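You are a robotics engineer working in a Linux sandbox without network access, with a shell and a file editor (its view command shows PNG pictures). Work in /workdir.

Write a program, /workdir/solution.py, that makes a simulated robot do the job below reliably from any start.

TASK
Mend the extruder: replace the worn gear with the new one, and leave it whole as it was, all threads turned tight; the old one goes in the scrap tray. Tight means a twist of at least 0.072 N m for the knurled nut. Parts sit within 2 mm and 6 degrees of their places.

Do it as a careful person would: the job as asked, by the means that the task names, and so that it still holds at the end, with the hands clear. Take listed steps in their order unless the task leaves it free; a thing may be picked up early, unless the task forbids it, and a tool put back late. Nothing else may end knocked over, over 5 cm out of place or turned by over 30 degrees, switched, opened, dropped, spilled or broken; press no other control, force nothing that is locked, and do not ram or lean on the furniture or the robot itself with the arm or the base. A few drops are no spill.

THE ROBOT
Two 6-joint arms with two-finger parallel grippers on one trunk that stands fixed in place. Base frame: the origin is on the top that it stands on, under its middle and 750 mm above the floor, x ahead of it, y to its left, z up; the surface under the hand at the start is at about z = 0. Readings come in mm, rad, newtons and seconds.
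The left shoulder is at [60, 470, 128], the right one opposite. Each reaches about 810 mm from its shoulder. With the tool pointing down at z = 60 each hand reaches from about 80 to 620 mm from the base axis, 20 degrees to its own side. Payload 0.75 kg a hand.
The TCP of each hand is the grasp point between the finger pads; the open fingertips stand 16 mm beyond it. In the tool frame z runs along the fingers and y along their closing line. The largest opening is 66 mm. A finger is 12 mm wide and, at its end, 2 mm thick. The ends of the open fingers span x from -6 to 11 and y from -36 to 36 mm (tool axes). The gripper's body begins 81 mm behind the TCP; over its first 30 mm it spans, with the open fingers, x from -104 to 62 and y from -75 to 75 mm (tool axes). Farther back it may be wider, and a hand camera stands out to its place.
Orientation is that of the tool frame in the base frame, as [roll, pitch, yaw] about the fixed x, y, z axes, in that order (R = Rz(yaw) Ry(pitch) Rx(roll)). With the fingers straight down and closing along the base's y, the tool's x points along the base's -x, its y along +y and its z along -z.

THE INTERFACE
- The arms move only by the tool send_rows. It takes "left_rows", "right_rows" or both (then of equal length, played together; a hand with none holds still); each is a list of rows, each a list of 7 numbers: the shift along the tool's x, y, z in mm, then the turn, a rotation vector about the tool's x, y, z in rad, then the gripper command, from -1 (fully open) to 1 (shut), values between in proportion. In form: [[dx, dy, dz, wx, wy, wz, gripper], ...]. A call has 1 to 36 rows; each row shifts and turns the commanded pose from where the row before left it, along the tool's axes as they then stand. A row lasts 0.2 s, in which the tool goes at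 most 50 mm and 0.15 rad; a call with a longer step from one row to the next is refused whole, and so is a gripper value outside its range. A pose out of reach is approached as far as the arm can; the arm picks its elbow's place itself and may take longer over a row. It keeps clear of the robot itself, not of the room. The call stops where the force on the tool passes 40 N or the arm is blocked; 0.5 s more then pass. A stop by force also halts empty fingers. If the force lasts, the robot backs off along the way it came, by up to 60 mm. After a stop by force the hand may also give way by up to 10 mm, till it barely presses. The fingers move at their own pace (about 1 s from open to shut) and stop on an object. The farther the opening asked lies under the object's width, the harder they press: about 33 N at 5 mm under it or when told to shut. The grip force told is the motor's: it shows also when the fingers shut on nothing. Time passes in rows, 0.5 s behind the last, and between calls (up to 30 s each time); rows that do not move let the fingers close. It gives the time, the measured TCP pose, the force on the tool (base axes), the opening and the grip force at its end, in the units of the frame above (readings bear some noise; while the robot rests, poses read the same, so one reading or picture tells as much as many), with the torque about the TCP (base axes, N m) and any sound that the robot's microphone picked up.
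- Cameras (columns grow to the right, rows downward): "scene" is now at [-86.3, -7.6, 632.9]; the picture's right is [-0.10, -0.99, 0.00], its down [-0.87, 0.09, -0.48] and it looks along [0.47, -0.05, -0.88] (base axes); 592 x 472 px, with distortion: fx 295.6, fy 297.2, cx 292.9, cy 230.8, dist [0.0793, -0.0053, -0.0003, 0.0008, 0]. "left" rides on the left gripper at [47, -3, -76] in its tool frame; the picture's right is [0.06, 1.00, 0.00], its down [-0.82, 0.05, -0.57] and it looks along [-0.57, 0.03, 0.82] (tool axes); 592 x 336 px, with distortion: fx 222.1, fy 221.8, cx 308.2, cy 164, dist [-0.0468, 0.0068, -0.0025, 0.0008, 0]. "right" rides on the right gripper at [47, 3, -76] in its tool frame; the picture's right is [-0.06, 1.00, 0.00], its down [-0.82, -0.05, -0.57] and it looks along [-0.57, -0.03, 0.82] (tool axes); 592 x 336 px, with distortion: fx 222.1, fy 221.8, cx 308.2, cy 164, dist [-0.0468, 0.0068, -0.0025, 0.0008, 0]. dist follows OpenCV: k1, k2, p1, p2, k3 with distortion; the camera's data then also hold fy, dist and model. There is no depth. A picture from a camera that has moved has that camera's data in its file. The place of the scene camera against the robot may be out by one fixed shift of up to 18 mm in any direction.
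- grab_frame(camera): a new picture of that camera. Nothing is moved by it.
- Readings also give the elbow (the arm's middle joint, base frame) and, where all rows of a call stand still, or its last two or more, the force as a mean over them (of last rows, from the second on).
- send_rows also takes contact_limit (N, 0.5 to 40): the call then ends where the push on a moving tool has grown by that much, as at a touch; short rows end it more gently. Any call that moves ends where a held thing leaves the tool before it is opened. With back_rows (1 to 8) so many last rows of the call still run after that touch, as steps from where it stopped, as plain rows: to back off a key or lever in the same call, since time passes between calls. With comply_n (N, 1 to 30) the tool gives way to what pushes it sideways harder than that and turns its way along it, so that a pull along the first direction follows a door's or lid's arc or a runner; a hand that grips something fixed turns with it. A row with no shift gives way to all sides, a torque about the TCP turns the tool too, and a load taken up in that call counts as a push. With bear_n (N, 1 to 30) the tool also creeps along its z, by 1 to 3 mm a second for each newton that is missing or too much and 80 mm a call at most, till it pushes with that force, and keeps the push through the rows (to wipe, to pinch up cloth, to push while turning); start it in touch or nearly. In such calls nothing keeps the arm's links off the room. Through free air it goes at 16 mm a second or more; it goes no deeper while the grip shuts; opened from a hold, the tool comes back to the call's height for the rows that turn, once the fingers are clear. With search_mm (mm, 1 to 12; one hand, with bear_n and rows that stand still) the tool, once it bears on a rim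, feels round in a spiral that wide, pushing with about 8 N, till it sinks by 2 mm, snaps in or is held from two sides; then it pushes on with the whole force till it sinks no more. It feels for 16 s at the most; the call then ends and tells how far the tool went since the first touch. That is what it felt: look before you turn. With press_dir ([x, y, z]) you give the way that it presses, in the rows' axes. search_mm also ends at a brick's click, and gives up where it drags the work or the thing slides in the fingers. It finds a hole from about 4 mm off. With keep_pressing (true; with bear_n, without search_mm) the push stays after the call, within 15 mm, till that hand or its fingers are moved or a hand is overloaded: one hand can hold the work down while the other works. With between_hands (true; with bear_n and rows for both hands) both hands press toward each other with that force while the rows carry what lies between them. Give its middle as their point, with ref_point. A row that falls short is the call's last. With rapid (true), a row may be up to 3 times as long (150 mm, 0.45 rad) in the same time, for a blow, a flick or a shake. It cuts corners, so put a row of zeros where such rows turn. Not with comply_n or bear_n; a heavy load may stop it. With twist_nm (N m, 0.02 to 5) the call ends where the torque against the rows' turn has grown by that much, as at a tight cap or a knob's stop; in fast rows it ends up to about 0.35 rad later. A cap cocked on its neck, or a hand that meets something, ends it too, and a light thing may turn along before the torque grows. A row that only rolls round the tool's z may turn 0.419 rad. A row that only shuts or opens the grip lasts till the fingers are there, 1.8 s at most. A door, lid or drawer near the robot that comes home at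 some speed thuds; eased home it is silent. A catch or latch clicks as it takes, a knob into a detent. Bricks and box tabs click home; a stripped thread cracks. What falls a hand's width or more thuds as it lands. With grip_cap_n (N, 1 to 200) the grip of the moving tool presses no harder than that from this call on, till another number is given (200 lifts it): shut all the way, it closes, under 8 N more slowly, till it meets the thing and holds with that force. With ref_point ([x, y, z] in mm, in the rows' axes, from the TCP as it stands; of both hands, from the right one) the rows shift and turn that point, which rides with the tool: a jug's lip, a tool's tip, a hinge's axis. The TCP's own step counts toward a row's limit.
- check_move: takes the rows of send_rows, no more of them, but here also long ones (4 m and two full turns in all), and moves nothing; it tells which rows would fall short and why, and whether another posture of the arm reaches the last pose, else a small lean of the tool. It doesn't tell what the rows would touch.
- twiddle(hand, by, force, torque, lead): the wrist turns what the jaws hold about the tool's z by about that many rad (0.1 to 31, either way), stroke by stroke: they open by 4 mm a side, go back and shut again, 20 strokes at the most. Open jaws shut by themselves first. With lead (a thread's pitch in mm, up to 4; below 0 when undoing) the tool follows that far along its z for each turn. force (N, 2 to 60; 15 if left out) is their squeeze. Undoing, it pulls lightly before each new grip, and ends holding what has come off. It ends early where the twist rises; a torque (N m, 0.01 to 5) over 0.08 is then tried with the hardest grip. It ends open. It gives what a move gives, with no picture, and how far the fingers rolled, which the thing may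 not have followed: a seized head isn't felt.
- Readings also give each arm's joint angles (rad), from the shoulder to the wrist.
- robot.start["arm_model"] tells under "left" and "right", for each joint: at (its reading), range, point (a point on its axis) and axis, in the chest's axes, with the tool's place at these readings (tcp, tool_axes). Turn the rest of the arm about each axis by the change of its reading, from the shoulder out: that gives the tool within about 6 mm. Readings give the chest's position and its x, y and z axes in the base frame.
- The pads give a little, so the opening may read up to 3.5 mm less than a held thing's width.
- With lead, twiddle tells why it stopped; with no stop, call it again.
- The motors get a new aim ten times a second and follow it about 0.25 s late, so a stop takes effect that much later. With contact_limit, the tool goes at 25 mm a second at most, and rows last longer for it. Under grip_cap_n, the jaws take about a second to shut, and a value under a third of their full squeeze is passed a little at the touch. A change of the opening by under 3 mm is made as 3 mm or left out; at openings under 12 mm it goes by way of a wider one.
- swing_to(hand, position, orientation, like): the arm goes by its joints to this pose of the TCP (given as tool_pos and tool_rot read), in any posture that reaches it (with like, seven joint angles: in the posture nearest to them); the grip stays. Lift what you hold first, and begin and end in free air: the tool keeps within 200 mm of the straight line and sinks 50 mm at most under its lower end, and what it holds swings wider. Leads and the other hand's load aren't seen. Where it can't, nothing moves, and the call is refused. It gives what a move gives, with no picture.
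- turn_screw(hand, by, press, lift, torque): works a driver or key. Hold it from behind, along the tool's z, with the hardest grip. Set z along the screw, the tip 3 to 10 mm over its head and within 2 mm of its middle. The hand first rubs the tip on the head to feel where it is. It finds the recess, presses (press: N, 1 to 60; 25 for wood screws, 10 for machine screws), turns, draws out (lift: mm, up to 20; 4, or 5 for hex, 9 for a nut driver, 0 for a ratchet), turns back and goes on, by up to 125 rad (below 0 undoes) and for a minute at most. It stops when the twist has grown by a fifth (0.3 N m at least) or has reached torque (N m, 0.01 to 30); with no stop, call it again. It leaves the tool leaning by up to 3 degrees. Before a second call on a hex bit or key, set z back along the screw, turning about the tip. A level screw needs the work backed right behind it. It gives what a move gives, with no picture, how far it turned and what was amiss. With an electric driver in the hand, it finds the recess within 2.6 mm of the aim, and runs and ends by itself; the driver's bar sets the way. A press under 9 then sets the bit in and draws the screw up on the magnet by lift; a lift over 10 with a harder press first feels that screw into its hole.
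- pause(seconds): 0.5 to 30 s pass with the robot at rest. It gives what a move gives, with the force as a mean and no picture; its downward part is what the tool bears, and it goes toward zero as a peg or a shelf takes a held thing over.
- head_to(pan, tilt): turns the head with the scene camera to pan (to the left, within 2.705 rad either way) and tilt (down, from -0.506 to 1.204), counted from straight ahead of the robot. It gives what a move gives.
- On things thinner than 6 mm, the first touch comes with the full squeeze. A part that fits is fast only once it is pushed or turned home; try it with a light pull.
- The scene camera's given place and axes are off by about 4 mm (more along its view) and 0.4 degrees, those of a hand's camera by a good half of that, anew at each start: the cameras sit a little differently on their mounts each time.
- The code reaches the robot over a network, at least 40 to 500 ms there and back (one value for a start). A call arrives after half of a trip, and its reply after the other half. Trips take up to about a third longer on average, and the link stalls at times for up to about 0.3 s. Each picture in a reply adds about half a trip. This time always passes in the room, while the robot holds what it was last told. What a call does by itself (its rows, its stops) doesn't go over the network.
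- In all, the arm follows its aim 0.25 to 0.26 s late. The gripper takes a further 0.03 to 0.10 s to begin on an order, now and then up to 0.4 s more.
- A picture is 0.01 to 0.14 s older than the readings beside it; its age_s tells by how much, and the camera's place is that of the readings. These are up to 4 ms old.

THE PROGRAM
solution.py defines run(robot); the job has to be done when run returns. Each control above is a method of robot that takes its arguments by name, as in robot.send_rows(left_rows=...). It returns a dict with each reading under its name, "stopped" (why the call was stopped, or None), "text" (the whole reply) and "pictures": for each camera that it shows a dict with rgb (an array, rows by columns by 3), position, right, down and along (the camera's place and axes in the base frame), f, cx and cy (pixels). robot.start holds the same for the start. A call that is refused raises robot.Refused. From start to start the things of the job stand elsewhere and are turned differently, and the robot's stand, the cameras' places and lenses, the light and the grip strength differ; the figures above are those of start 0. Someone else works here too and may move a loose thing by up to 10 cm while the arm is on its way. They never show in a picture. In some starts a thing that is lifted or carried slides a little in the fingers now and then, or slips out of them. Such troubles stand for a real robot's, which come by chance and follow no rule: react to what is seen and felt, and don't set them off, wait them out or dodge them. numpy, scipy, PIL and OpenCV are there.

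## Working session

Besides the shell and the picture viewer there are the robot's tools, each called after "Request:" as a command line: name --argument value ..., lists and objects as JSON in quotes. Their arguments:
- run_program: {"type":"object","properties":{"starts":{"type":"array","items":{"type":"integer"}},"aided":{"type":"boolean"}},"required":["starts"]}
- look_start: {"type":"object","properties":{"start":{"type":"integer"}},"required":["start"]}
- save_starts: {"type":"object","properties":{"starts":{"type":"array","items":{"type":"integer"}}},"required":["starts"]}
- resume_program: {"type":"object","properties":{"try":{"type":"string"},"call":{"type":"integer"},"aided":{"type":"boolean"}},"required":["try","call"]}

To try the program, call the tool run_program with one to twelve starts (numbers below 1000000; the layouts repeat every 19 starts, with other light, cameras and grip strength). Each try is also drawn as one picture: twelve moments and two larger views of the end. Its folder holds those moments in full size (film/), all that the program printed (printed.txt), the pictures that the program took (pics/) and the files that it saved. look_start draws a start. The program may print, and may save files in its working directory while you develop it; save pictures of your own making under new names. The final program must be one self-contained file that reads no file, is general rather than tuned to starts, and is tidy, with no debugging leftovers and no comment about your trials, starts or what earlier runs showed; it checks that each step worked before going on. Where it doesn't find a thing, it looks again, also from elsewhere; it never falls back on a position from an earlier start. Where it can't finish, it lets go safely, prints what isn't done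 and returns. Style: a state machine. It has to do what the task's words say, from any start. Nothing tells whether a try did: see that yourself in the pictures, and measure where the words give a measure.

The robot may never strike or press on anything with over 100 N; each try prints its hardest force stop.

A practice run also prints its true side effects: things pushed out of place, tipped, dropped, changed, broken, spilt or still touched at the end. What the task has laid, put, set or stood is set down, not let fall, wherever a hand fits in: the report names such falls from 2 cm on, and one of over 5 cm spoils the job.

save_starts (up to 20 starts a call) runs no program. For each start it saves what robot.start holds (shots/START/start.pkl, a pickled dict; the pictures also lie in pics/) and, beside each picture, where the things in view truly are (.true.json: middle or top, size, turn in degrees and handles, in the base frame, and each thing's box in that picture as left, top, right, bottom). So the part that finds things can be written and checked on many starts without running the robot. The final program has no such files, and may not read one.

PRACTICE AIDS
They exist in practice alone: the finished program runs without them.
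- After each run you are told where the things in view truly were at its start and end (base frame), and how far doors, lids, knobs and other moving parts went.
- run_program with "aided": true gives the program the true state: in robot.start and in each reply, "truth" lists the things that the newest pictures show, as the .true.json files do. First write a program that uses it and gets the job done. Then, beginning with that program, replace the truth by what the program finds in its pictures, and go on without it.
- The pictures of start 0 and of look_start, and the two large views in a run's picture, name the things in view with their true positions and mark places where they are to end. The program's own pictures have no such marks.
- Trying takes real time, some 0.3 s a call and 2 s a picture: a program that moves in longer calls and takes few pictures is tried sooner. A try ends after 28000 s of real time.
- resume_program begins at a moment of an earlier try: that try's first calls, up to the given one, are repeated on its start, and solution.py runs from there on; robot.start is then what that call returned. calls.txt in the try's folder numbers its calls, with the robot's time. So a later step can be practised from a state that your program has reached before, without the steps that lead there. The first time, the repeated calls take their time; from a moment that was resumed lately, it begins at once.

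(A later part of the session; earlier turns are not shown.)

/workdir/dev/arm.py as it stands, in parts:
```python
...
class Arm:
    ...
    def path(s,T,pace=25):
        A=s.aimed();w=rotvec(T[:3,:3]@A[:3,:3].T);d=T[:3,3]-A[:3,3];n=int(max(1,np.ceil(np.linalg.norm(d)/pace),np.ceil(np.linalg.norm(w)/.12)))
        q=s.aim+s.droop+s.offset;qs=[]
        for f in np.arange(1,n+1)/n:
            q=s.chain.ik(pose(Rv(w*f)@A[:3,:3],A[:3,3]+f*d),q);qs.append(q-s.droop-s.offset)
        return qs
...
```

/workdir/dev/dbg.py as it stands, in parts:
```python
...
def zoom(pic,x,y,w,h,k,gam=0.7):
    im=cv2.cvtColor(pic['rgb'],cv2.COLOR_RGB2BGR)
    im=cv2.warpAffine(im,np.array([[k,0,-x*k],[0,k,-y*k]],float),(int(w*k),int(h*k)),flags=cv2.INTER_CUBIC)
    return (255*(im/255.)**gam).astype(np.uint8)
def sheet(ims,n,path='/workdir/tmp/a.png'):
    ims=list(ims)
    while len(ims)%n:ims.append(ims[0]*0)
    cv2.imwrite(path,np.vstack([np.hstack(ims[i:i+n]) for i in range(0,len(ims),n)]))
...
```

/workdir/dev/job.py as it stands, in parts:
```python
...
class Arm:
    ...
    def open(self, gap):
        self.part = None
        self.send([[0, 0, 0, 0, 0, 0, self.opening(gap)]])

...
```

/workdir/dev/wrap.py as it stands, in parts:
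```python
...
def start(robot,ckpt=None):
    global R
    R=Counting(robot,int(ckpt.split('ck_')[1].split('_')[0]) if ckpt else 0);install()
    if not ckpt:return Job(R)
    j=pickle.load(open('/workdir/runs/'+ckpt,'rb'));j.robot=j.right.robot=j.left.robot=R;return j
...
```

```bash
cd /workdir; wc -l src/*.py dev/job.py; cut -c1-200 runs/011_start0/printed.txt | head -70; ls runs/011_start0
```

```text
    85 src/a_head.py
   119 src/b_shapes.py
   208 src/c_view.py
   318 src/d_arm.py
   346 src/e_job.py
  1076 dev/job.py
  2152 total
[0 0s] STATE locate []
[5 8s]  find v0 0.88 at [ 176.09 -226.78    0.31] -91.1 moved [ 2.61 -9.01  0.31]
[5 8s] STATE measure [('extruder', [163.0, -225.0, 46.0], -91.0, 0), ('extruder cover', [163.0, -225.0, 77.0], -91.0, 0), ('new gear', [226.0, 12.0, 13.0], -88.0, 0), ('knurled nut', [148.0, -209.0, 8
[8 12s]  find v1 0.97 at [ 140.8  -234.35    2.15] -88.2 moved [-27.8   -7.38   1.5 ]
[11 15s]  find v2 0.98 at [ 144.82 -235.48    0.52] -88.5 moved [ 4.36 -0.47 -1.67]
[14 19s]  find v3 0.98 at [ 147.55 -236.01    0.51] -88.8 moved [ 2.88  0.66 -0.04]
[17 23s]  find v4 0.96 at [ 146.54 -232.84    1.48] -88.9 moved [-0.47  1.9   0.94]
[20 27s]  find v5 0.95 at [ 141.81 -232.12    0.46] -88.5 moved [-4.97  0.28 -0.99]
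[23 31s]  find v6 0.94 at [ 142.14 -235.     -2.21] -88.5 moved [-0.51 -2.28 -2.6 ]
[26 35s]  find v7 0.94 at [ 147.06 -236.5    -1.29] -88.7 moved [ 4.31 -1.39  0.97]
[29 39s]  find v8 0.97 at [ 147.42 -235.43    1.55] -88.9 moved [0.88 0.11 2.8 ]
[29 39s]  offsets [ 1.36  0.88 -0.11 -5.17 -2.48  5.53] eye [ 46.05   1.22 -76.56] T [ 172.74 -228.51   -0.81] -91.2
[29 39s] STATE take_off_nut [('extruder', [163.0, -225.0, 46.0], -91.0, 0), ('extruder cover', [163.0, -225.0, 77.0], -91.0, 0), ('new gear', [226.0, 12.0, 13.0], -88.0, 0), ('knurled nut', [148.0, -2
[30 39s]  place [  52.   -186.     -0.81]
[34 49s]  find v9 0.92 at [ 172.99 -228.81   -0.75] -91.2 moved [ 0.08 -0.04  0.06]
[37 60s]  settle 3 [-1.18  0.2  -0.44] [0.03 0.02 0.06]
[38 64s]  settle 1 [0.45 0.06 0.17] [ 0.12 -0.03 -0.01]
[64 143s]  creep 4 lag [-0.4  -1.76 -2.05] z 106.8 F [ 1.5  0.7 -1.5]
[65 145s]  creep -4 lag [ 0.18 -0.83 -0.32] z 104.5 F [0.9 0.8 1.9]
[68 154s]  creep 4 lag [-1.31 -0.73 -1.29] z 107.5 F [-0.1  0.1 -1.4]
[69 155s]  shut 16.3
[70 156s]  creep 5.1 lag [-1.79 -2.58 -4.73] z 109.2 F [ 0.   0.2 -1.7]
[74 161s]  hold v10 1.0 [-0.61  0.14 19.19] [-0.16  0.59 -0.  ]
[77 172s]  settle 3 [-0.19  0.56 -0.01] [-0.17 -0.04 -0.07]
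[78 175s]  creep -9 lag [-0.73  1.75  3.6 ] z 19.0 F [-1.   1.   4.4]
[80 177s] STATE take_off_nut [('extruder', [164.0, -225.0, 46.0], -91.0, 0), ('extruder cover', [164.0, -225.0, 77.0], -91.0, 0), ('new gear', [226.0, 12.0, 13.0], -88.0, 0), ('knurled nut', [148.0, -
[81 177s]  place [ 132.   -106.     -0.81]
[85 186s]  find v11 0.93 at [ 173.46 -229.22   -0.97] -91.4 moved [ 1.07 -0.44 -0.16]
[87 194s]  settle 2 [ 0.98 -0.16 -0.18] [ 0.03  0.07 -0.06]
[88 197s]  settle 1 [0.12 0.09 0.93] [ 0.03  0.04 -0.02]
[114 278s]  creep 4 lag [-1.81  0.53 -1.6 ] z 107.7 F [-1.2  0.4 -1.7]
[115 279s]  shut 16.3
[116 280s]  creep 4.5 lag [-1.4  -2.54 -3.31] z 110.5 F [-0.2 -0.4 -2.3]
[120 285s]  hold v12 1.0 [ 0.18  0.21 20.22] [-0.07  0.61 -0.  ]
[123 296s]  settle 3 [ 0.81 -0.57 -1.19] [-0.24  0.07  0.03]
[124 299s]  creep -9 lag [0.29 1.95 3.73] z 19.4 F [-0.8 -0.8  0.4]
[126 301s] STATE take_off_nut [('extruder', [163.0, -225.0, 46.0], -92.0, 0), ('extruder cover', [163.0, -225.0, 77.0], -92.0, 0), ('new gear', [226.0, 12.0, 13.0], -88.0, 0), ('knurled nut', [124.0, 
[126 301s] STATE take_off_cover [('extruder', [163.0, -225.0, 46.0], -92.0, 0), ('extruder cover', [163.0, -225.0, 77.0], -92.0, 0), ('new gear', [226.0, 12.0, 13.0], -88.0, 0), ('knurled nut', [124.0
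[128 303s]  place [  52.   -266.     -0.81]
[132 308s]  find v13 0.95 at [ 173.06 -228.68   -0.59] -92.6 moved [-0.71  0.04  0.23]
[134 315s]  settle 2 [-0.32 -0.48 -1.59] [-0.33  0.17 -0.17]
[138 330s]  settle 4 [-0.45  0.42 -0.02] [-0.08  0.01  0.02]
[139 331s]  shut 41.3
[140 334s]  creep 4 lag [-0.26  0.09 -0.5 ] z 93.8 F [ 1.5  1.8 -2. ]
[141 336s]  creep 19.3 lag [-1.61 -1.09 -0.17] z 113.4 F [-0.8 -1.7 -1.1]
[145 343s]  hold v14 0.88 [ 1.48  0.16 18.59] [   1.96   -0.04 -179.94]
[147 351s]  settle 2 [-1.4   0.16 -0.72] [-0.07 -0.12 -0.04]
[148 354s]  creep -9 lag [-0.38  3.07  4.09] z 18.4 F [-1.4 -3.4 16.2]
[150 356s] STATE take_off_gear [('extruder', [163.0, -225.0, 46.0], -92.0, 0), ('extruder cover', [42.0, -260.0, 5.0], 15.0, 0), ('knurled nut', [124.0, -102.0, 7.0], 126.0, 0), ('knurled nut', [43.0,
[152 362s]  place [140.    -2.    -0.81]
[156 368s]  find v15 0.95 at [ 172.88 -229.13   -0.2 ] -92.7 moved [-0.18  0.17  0.62]
[158 376s]  settle 2 [-0.47 -0.63 -0.03] [-0.01  0.07 -0.05]
[165 401s]  settle 7 [ 0.04 -0.35 -0.29] [-0.06  0.04  0.13]
[166 402s]  shut 17.0
[167 405s]  creep 4 lag [-1.52 -2.56 -4.08] z 79.6 F [-0.5  1.2 -6.7]
[168 407s]  creep -4 lag [-1.55 -2.12 -0.12] z 79.5 F [-2.  -3.7  2.9]
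[168 407s] Traceback (most recent call last):
  File "/workdir/dev/wrap.py", line 57, in main
    state=j.step(state) if hasattr(j,'step') else state()
                                                  ~~~~~^^
  File "/workdir/dev/job.py", line 1034, in take_off_gear
    self.take_off(self.worn, self.free_place(self.worn, np.array([190, 0]), [self.right, self.left]))
    ~~~~~~~~~~~~~^^^^^^^^^^^^^^^^^^^^^^^^^^^^^^^^^^^^^^^^^^^^^^^^^^^^^^^^^^^^^^^^^^^^^^^^^^^^^^^^^^^^
  File "/workdir/dev/job.py", line 1023, in take_off
    raise Trouble(f'the {part.name} does not come off')
job.Trouble: the worn gear does not come off

calls.txt
ck_0_locate.pkl
ck_126_take_off_cover.pkl
ck_126_take_off_nut.pkl
ck_150_take_off_gear.pkl
ck_168_crash.pkl
ck_29_take_off_nut.pkl
ck_5_measure.pkl
ck_80_take_off_nut.pkl
film
film.png
log.pkl
pics
printed.txt
solution.py
```

```bash
cd /workdir; export OMP_NUM_THREADS=1; cat > tmp/v.py <<'E'
import sys;sys.path.insert(0,'/workdir/dev')
from dbg import *
pic=pickle.load(open('shots/10/start.pkl','rb'))['pictures']['scene']
best=None
ims=[]
for s in (0,3,8,12):
    P=pickle.load(open(f'shots/{s}/start.pkl','rb'))['pictures']
    ims.append(zoom(P['scene'],280,0,260,210,3))
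sheet(ims,2)
E
python3 tmp/v.py
```

```text
(no output)
```

View /workdir/tmp/a.png

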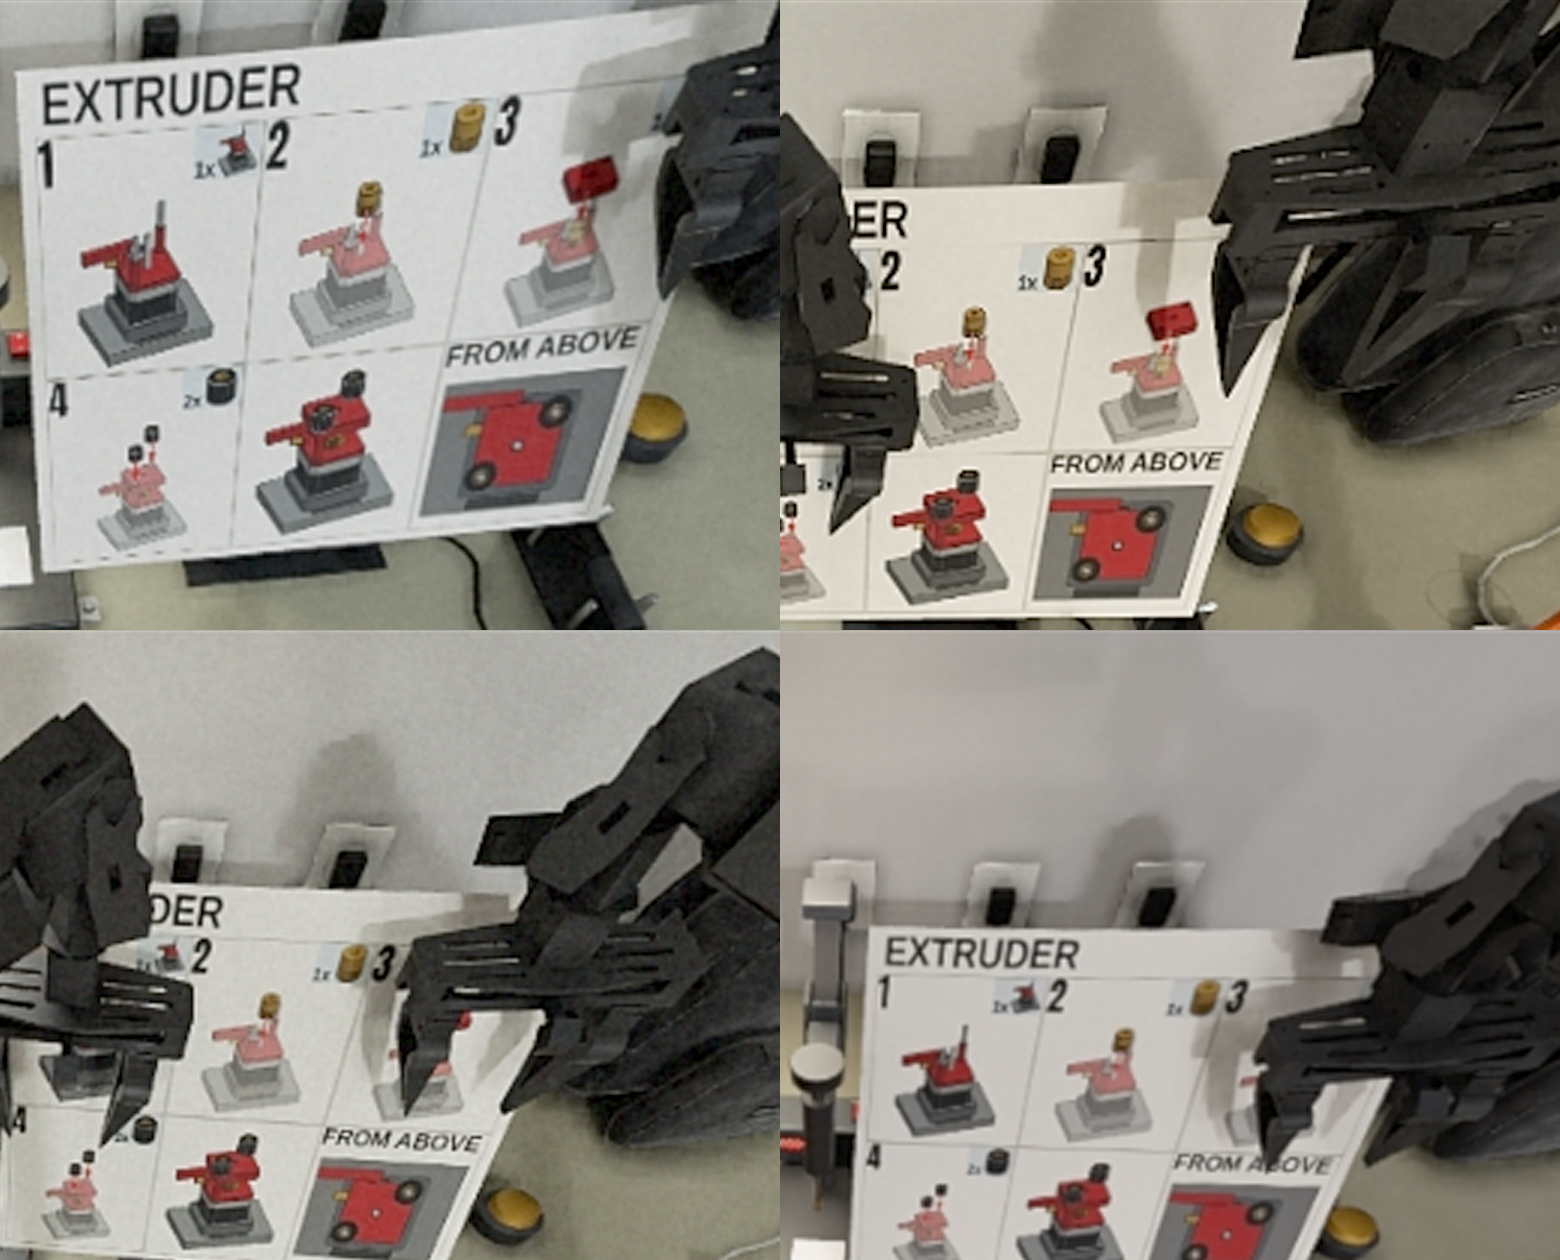

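```bash
cd /workdir; cat src/a_head.py src/b_shapes.py
```

```text
"""Mends the extruder: the worn gear is swapped for the new one and goes in the scrap tray.

The job is a state machine (class Job). Each state looks, acts, checks the outcome and names
the next state. Things are found by fitting small solid models to the edges in a picture.
Lengths are in mm, angles in rad, and a pose is a 4 x 4 matrix in the base frame.
"""
import cv2
import numpy as np
from scipy.optimize import least_squares
from scipy.spatial.transform import Rotation


class Trouble(Exception):
    """A step did not work out; the state that it belongs to may be tried again."""


class Slipped(Trouble):
    """The part has left the fingers."""


# ---------------------------------------------------------------- poses

def turn(vector):
    return Rotation.from_rotvec(vector).as_matrix()


def rotvec(R):
    return Rotation.from_matrix(R).as_rotvec()


def pose(R=np.eye(3), p=(0, 0, 0)):
    T = np.eye(4)
    T[:3, :3], T[:3, 3] = R, p
    return T


def upright(p, yaw=0.0):
    return pose(turn([0, 0, yaw]), p)


def shift(x=0.0, y=0.0, z=0.0):
    return pose(p=(x, y, z))


def inv(T):
    return pose(T[:3, :3].T, -T[:3, :3].T @ T[:3, 3])


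def app(T, points):
    return np.asarray(points) @ T[:3, :3].T + T[:3, 3]


def yaw_of(T):
    return np.arctan2(-T[0, 1], T[1, 1])


def wrap(angle):
    return (angle + np.pi) % (2 * np.pi) - np.pi


def unit(vectors):
    return vectors / np.maximum(np.linalg.norm(vectors, axis=-1, keepdims=True), 1e-9)


def apart(a, b):
    """Distance of two points on the bench."""
    return float(np.hypot(a[0] - b[0], a[1] - b[1]))


def nudged(T, x, centre):
    """T turned by x[:3] about its own point centre, and shifted by x[3:] along its own axes."""
    R = turn(x[:3])
    return T @ pose(R, x[3:] + centre - R @ centre)


def robust_fit(residuals, x, weights, spread, reach):
    """Gauss-Newton steps on six pose numbers; spread is their prior, reach the search range in px."""
    for _ in range(3):
        r = residuals(x)
        J = np.array([(residuals(x + d) - r) / d.sum() for d in np.diag([1e-4] * 3 + [1e-2] * 3)]).T
        w = weights / (1 + (5 * r / reach) ** 2) / (reach / 3) ** 2
        x = x - np.linalg.solve(J.T @ (w[:, None] * J) + np.diag(spread ** -2.0), J.T @ (w * r) + x / spread ** 2)
    return x


# ---------------------------------------------------------------- shapes

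class Solid:
    """An upright convex prism or cylinder. Paint 'any' hides things, but gives no edges itself."""

    def __init__(self, paint, z0, z1, outline=None, disc=None, wall=None, weight=1.0):
        self.paint, self.wall, self.weight = paint, wall or paint, weight
        self.z0, self.z1, self.disc = z0, z1, disc
        if disc is not None:
            a = np.arange(20) * np.pi / 10
            outline = np.array(disc[:2]) + 1.006 * disc[2] * np.c_[np.cos(a), np.sin(a)]
        self.outline = np.array(outline, float)
        along = unit(np.roll(self.outline, -1, 0) - self.outline)
        out = np.c_[along[:, 1], -along[:, 0]]
        walls = np.c_[out, np.zeros(len(out)), -(out * self.outline).sum(1)]
        self.planes = np.vstack([walls, [0, 0, 1, -z1], [0, 0, -1, z0]])
        self.corners = np.vstack([np.c_[self.outline, np.full(len(out), z)] for z in (z0, z1)])

    def edges(self, eye):
        """Points on the edges as seen from eye, and the edges' directions there."""
        points, directions, lines = [], [], []
        if self.disc is None:
            uprights = self.outline
            for a, b in zip(self.outline, np.roll(self.outline, -1, 0)):
                lines += [(np.r_[a, z], np.r_[b, z]) for z in (self.z0, self.z1)]
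        else:
            middle, radius = np.array(self.disc[:2], float), self.disc[2]
            a = np.linspace(0, 2 * np.pi, int(10 + 3 * radius), endpoint=False)
            for z in (self.z0, self.z1):
                points.append(np.c_[middle + radius * np.c_[np.cos(a), np.sin(a)], z + 0 * a])
                directions.append(np.c_[-np.sin(a), np.cos(a), 0 * a])
            d = eye[:2] - middle
            a = np.arctan2(d[1], d[0]) + np.array([1, -1]) * np.arccos(radius / max(np.hypot(*d), radius))
            uprights = middle + radius * np.c_[np.cos(a), np.sin(a)]
        lines += [(np.r_[u, self.z0], np.r_[u, self.z1]) for u in uprights]
        for a, b in lines:
            n = max(1, int(np.linalg.norm(b - a) / 2.2))
            points.append(np.linspace(a, b, n + 2)[1:-1])
            directions.append(np.tile(unit(b - a), (n, 1)))
        return np.vstack(points), np.vstack(directions)


def box(x0, x1, y0, y1, cut=0.0):
    if not cut:
        return [[x0, y0], [x1, y0], [x1, y1], [x0, y1]]
    return [[x0 + cut, y0], [x1 - cut, y0], [x1, y0 + cut], [x1, y1 - cut],
            [x1 - cut, y1], [x0 + cut, y1], [x0, y1 - cut], [x0, y0 + cut]]


def square(half, cut):
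    return box(-half, half, -half, half, cut)


# The extruder's frame stands on the bench under the shaft, x along the foot's long side.
STUDS = (np.array([15.5, 15.5]), np.array([-15.5, -15.5]))
STUD_TIP = 91.0
SHAFT_TIP = 81.0
GEAR_SEAT = 54.0
COVER_SEAT = 73.2
NUT_SEAT = 82.2
THREAD_LENGTH = 4.5
THREAD_PITCH = 0.8
TRAY_FLOOR = 4.0


def spot_on(paint, z, x, y, radius):
    return Solid(paint, z - 0.1, z + 0.05, disc=(x, y, radius))


def nut_shape(x=0.0, y=0.0, z=0.0):
    return [Solid('dark', z, z + 14.3, disc=(x, y, 8.5)), spot_on('brass', z + 14.3, x, y, 4.4)]


def new_gear_shape(x=0.0, y=0.0, z=0.0):
    return [Solid('brass', z + 0.5, z + 18, disc=(x, y, 8.87), wall='sheen'), spot_on('hole', z + 18, x, y, 2.7)]


def worn_gear_shape(x=0.0, y=0.0, z=0.0):
    return [Solid('grey', z + 0.5, z + 18, disc=(x, y, 8.87))]


def cover_shape(x=0.0, y=0.0, z=0.0):
    plate = Solid('red', z + 0.3, z + 8.8, np.array(square(20.8, 2)) + [x, y])
    return [plate] + [spot_on('hole', z + 8.8, x + u, y + v, 2.7) for u, v in ((0, 0), *STUDS)]


def body_shape():
    """The extruder without the parts that come off."""
    solids = [Solid('steel', 0, 10.3, box(-45, 45, -35, 35), wall='shade', weight=0.5),
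              Solid('steel', 10.3, 18, square(26, 1.5), weight=0),
              Solid('steel', 18, 50.5, square(21, 4), weight=0),
              Solid('red', 50.5, 53.3, square(20.9, 1.8)),
              Solid('red', 55.8, 61.5, box(-43.2, -5.8, 22, 28.1), weight=0.5),
              Solid('bright', 56, 61, disc=(-3, 17, 6.45), weight=0.5),
              Solid('any', 53.3, 62, box(-33, -15, 3, 13), weight=0),
              Solid('any', 53.3, SHAFT_TIP, disc=(0, 0, 3.2), weight=0)]
    for x, y in STUDS:
        solids += [Solid('red', 53.3, COVER_SEAT, disc=(x, y, 4.05)),
                   Solid('bright', COVER_SEAT, STUD_TIP - 1, disc=(x, y, 2.5), weight=0.5)]
    return solids


SCRAP_SHAPE = [Solid('red', 0, 20, box(-50, 50, -45, 45, 3))]


def first_hits(solids, eye, rays):
    """For the rays eye + t * ray: the face met first (2k: top of solid k, 2k + 1: its wall, -1: none), and t."""
    face, depth = np.full(len(rays), -1), np.full(len(rays), np.inf)
    for k, solid in enumerate(solids):
        slope = rays @ solid.planes[:, :3].T
        slope[np.abs(slope) < 1e-9] = 1e-9
        t = -(solid.planes[:, :3] @ eye + solid.planes[:, 3]) / slope
        entries = np.where(slope < 0, t, 0)
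        enter, leave = entries.max(1), np.where(slope > 0, t, np.inf).min(1)
        hit = (enter < leave) & (enter < depth)
        face[hit], depth[hit] = 2 * k + (entries[hit, -2] < enter[hit]), enter[hit]
    return face, depth
```

```bash
cd /workdir; cat src/c_view.py
```

```text
# ---------------------------------------------------------------- pictures

# The open part of the bench lies between its front edge, the row of equipment and the arms' feet.
BENCH_FRONT, BACK_ROW, BENCH_SIDE = -60, 300, 370

# The direction in RGB along which a paint stands out; where two meet, the later one counts.
TINTS = {'grey': unit(np.array([-1.0, -1, -1])), 'dark': unit(np.array([-1.0, -1, -1])),
         'brass': unit(np.array([0.8, 0.3, -1])), 'red': unit(np.array([1, -0.5, -0.5]))}

# How far a fit may stray from its guess: turns about x, y, z, then shifts.
FREE = np.array([0.1, 0.1, 1, 50, 50, 50])
LEVEL = np.array([0.004, 0.004, 1, 50, 50, 0.6])
STANDING = np.array([0.003, 0.003, 1, 50, 50, 2.0])


def ramp(values, low, high):
    return np.clip((values - low) / (high - low), 0, 1).astype(np.float32)


def bench_grid(step, z=0.0):
    """Points all over the open part of the bench."""
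    x, y = np.mgrid[BENCH_FRONT:BACK_ROW:step, -BENCH_SIDE:BENCH_SIDE:step]
    return np.stack([x, y, z + 0 * x], -1).astype(float)


class View:
    """A picture and the pose of its camera; balance is the gain on each colour that makes the bench grey."""

    def __init__(self, picture, camera, balance=None):
        self.picture, self.camera = picture, camera
        self.size = np.array(picture['rgb'].shape[1::-1])
        self.hidden = np.zeros(picture['rgb'].shape[:2], np.uint8)
        self.balance = self.bench_balance() if balance is None else balance
        self.rgb = np.float32(picture['rgb'] * self.balance)
        r, g, b = self.rgb.transpose(2, 0, 1)
        light = self.rgb.max(2) / np.percentile(self.rgb.max(2), 75)
        red = ramp((r - np.maximum(g, b)) / (r + 25), 0.2, 0.35)
        dark = ramp(light, 0.7, 0.5) * (1 - red)
        brass = ramp((g - b) / (g + 25), 0.1, 0.22) * ramp(r / (g + 1), 0.88, 0.97) * ramp(light, 0.35, 0.5) * (1 - red)
        green = ramp((g - np.maximum(r, b)) / (g + 25), 0.08, 0.16)
        self.like = {'red': red, 'dark': dark, 'grey': dark, 'brass': brass, 'green': green}

    def bench_balance(self):
        colours = self.sample(self.picture['rgb'], self.project(bench_grid(10))).reshape(-1, 3)
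        value = colours.max(1)
        pale = colours[(value > 70) & (colours.min(1) > 0.6 * value)]
        bench = np.median(pale, 0) if len(pale) > 50 else np.ones(3)
        return bench[1] / bench

    def project(self, points, T=np.eye(4)):
        """Pixels of points that are given in the frame T."""
        pic, P = self.picture, app(inv(self.camera) @ T, points)
        x, y = (np.clip(P[..., k] / np.maximum(P[..., 2], 1), -2.5, 2.5) for k in (0, 1))
        k1, k2, p1, p2, k3 = pic['dist']
        r = x * x + y * y
        gain = 1 + r * (k1 + r * (k2 + r * k3))
        return np.stack([pic['f'] * (x * gain + 2 * p1 * x * y + p2 * (r + 2 * x * x)) + pic['cx'],
                         pic['fy'] * (y * gain + p1 * (r + 2 * y * y) + 2 * p2 * x * y) + pic['cy']], -1)

    def point_at(self, pixel, z):
        """The point at height z that shows at this pixel."""
        pic = self.picture
        K = np.array([[pic['f'], 0, pic['cx']], [0, pic['fy'], pic['cy']], [0, 0, 1]])
        flat = cv2.undistortPoints(np.array([[pixel]], float), K, np.array(pic['dist'], float)).ravel()
        ray = self.camera[:3, :3] @ np.r_[flat, 1]
        return self.camera[:3, 3] + ray * (z - self.camera[2, 3]) / ray[2]

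    def sample(self, image, pixels):
        pixels = pixels.astype(np.float32)
        return cv2.remap(image, pixels[..., 0], pixels[..., 1], cv2.INTER_LINEAR)

    def fill(self, image, points, T, value):
        hull = cv2.convexHull(np.int32(self.project(points, T) * 8))
        cv2.fillConvexPoly(image, hull, value, cv2.LINE_8, 3)

    def hide(self, points, T):
        """Leaves out of all fits what lies behind the hull of these points."""
        self.fill(self.hidden, points, T, 1)

    def patches(self, paint, z, smallest, largest):
        """Middles of the patches of a paint at height z over the open bench, the largest first; areas in mm^2."""
        grid = bench_grid(2, z)
        seen = self.sample(self.like[paint] * (1 - self.hidden), self.project(grid))
        seen = cv2.morphologyEx(np.uint8(seen > 0.35), cv2.MORPH_CLOSE, np.ones((3, 3), np.uint8))
        count, labels, stats, _ = cv2.connectedComponentsWithStats(seen)
        areas = 4 * stats[:, cv2.CC_STAT_AREA]
        return [grid[labels == k].mean(0) * [1, 1, 0] for k in sorted(range(1, count), key=lambda k: -areas[k])
                if smallest < areas[k] < largest]

    def free_room(self):
        """Points on the bench, how far the bare bench or tray floor runs on round each, and which are on the tray."""
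        grid = bench_grid(2)
        pixels = self.project(grid)
        shade = np.log(cv2.GaussianBlur(self.sample(self.rgb, pixels), (0, 0), 1) + 20)
        rough = np.hypot(*np.gradient(shade, axis=(0, 1))).max(2)
        other = self.like['red'] + self.like['brass'] + self.hidden
        bare = (rough < 0.045) & (self.sample(other, pixels) < 0.5) & (shade.max(2) > np.median(shade.max(2)) - 0.6)
        room = 2 * cv2.distanceTransform(np.pad(np.uint8(bare), 1), cv2.DIST_L2, 5)[1:-1, 1:-1]
        return grid, room, self.sample(self.like['green'], pixels) > 0.5

    def borders(self, solids, T):
        """The model's visible borders between two paints: points, pixels, normals, tints and weights."""
        eye = app(inv(T), self.camera[:3, 3])
        edges = [solid.edges(eye) for solid in solids]
        owner = np.concatenate([[k] * len(points) for k, (points, _) in enumerate(edges)])
        P, along = (np.vstack(column) for column in zip(*edges))
        rays, pixels = P - eye, self.project(P, T)
        distance, across = np.linalg.norm(rays, axis=1), np.cross(along, rays)
        weights = np.array([solid.weight for solid in solids])[owner]
        column, row = np.clip(pixels, 0, self.size - 1).astype(int).T
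        keep = ((pixels > 4) & (pixels < self.size - 5)).all(1) & (self.hidden[row, column] == 0)
        keep &= (weights > 0) & (np.linalg.norm(across, axis=1) > 0.15 * distance)
        P, along, rays, pixels, distance, across, weights, owner = (
            a[keep] for a in (P, along, rays, pixels, distance, unit(across), weights, owner))
        paints = np.array([paint for solid in solids for paint in (solid.paint, solid.wall)] + ['ground'])
        keep, own, sides = np.ones(len(P), bool), np.zeros(len(P), bool), []
        for sign in (1, -1):
            near, t = first_hits(solids, eye, rays + sign * 0.15 * across)
            far, _ = first_hits(solids, eye, rays + sign * across * (1.5 * distance / self.picture['f'])[:, None])
            keep &= ((t - 1) * distance > -1) & ((paints[near] == paints[far]) | (paints[near] == 'shade'))
            own |= near // 2 == owner
            sides.append(paints[near])
        sides = np.array(sides)
        keep &= own & (sides[0] != sides[1]) & (sides != 'any').all(0) & ~np.isin(sides, ['shade', 'ground']).all(0)
        tints = np.zeros((len(P), 3))
        for paint, tint in TINTS.items():
            tints[sides[0] == paint], tints[sides[1] == paint] = tint, -tint
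        normals = unit(self.project(P + 0.1 * along, T) - pixels)[:, ::-1] * [1, -1]
        normals *= np.sign(((self.project(P + 0.1 * across, T) - pixels) * normals).sum(1))[:, None]
        return P[keep], pixels[keep], normals[keep], tints[keep], weights[keep]

    def edges_near(self, pixels, normals, tints, reach):
        """The best edge along each normal within reach px, and its strength from 0 to 1."""
        s = np.arange(-reach - 1, reach + 1.01, 0.5)
        profile = 0
        for aside in (-0.8, 0, 0.8):
            at = (pixels + aside * normals[:, ::-1] * [-1, 1])[:, None] + s[:, None] * normals[:, None]
            at = at.astype(np.float32)
            profile += cv2.remap(self.rgb, at[..., 0], at[..., 1], cv2.INTER_CUBIC, borderMode=cv2.BORDER_REPLICATE) / 3
        change = profile[:, 2:] - profile[:, :-2]
        slope = np.where(tints.any(1)[:, None], (change * tints[:, None]).sum(2), np.linalg.norm(change, axis=2))
        before, here, after, s = slope[:, :-2], slope[:, 1:-1], slope[:, 2:], s[2:-2]
        peak = (here >= after) & (here > before) & (here > 4)
        merit = peak * np.sqrt(np.clip(here, 0, 80)) * np.exp(-0.5 * (s / (0.8 * reach)) ** 2)
        best, found = (np.arange(len(pixels)), merit.argmax(1)), merit.max(1) > 0
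        bend = np.minimum(before[best] - 2 * here[best] + after[best], -1e-6)
        offset = np.where(found, s[best[1]] + 0.25 * (before[best] - after[best]) / bend, 0)
        return pixels + offset[:, None] * normals, found * np.sqrt(np.clip(here[best] / 25, 0, 1))

    def fit(self, solids, guess, spread, reaches=(6, 4, 3, 2, 2)):
        """The pose near guess at which the model lies on the picture's edges, and the share of it that does."""
        centre, x, T = np.array([0, 0, max(solid.z1 for solid in solids) - 10]), np.zeros(6), guess
        for reach in reaches:
            P, pixels, normals, tints, weights = self.borders(solids, T)
            if len(P) < 12:
                return guess, 0.0
            seen, strength = self.edges_near(pixels, normals, tints, reach)

            def residuals(x):
                return ((self.project(P, nudged(guess, x, centre)) - seen) * normals).sum(1)

            x = robust_fit(residuals, x, strength * weights, spread, reach)
            T = nudged(guess, x, centre)
        return T, float(weights[(strength > 0) & (np.abs(residuals(x)) < 0.8)].sum() / weights.sum())

    def match(self, solids, guess, radius, count=1):
        """The places within radius of guess where the model's colours show best: (merit, pose) each."""
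        paints = sorted({solid.paint for solid in solids} & set(self.like))
        labels = np.zeros(self.rgb.shape[:2], np.uint8)
        for solid in sorted(solids, key=lambda solid: solid.z1):
            self.fill(labels, solid.corners, guess, paints.index(solid.paint) + 1 if solid.paint in paints else 0)
        if not labels.any():
            return []
        top = app(guess, [0, 0, max(solid.z1 for solid in solids if solid.paint in paints)])
        scale = self.picture['f'] / np.linalg.norm(top - self.camera[:3, 3])
        reach, rim = int(radius * scale) + 2, np.ones((2 * int(4 * scale) + 3,) * 2, np.uint8)
        x, y, w, h = cv2.boundingRect(cv2.dilate(labels, rim))
        merit, total = np.zeros((2 * reach + 1,) * 2, np.float32), 0
        for k, paint in enumerate(paints):
            inside = np.uint8(labels[y:y + h, x:x + w] == k + 1)
            around = cv2.dilate(inside, rim) - inside
            if inside.any() and around.any():
                stencil = np.float32(inside / inside.sum() - around / around.sum())
                seen = np.pad(self.like[paint] * (1 - self.hidden), reach)[y:y + h + 2 * reach, x:x + w + 2 * reach]
                weight = np.sqrt(inside.sum()) * (0.5 if paint == 'dark' else 1)
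                merit += weight * cv2.matchTemplate(seen, stencil, cv2.TM_CCORR)
                total += weight
        places = []
        for _ in range(count):
            _, best, _, at = cv2.minMaxLoc(merit / max(total, 1))
            there = self.point_at(self.project(top) + at - reach, top[2])
            places.append((best, pose(p=there - top) @ guess))
            cv2.circle(merit, at, len(rim), 0, -1)
        return places

    def find(self, solids, guesses, radius, spread, tries=4):
        """The best fit of the model within radius of any of the guesses: pose and share."""
        count = -(-tries // len(guesses)) if radius > 25 else 1
        places = sorted((place for guess in guesses for place in self.match(solids, guess, radius, count)),
                        key=lambda place: -place[0])
        best = guesses[0], 0.0
        for merit, T in places[:tries]:
            if merit > 0.2:
                for _, closer in self.match(solids, T, 8):
                    best = max(best, self.fit(solids, closer, spread), key=lambda fit: fit[1])
        return best
```

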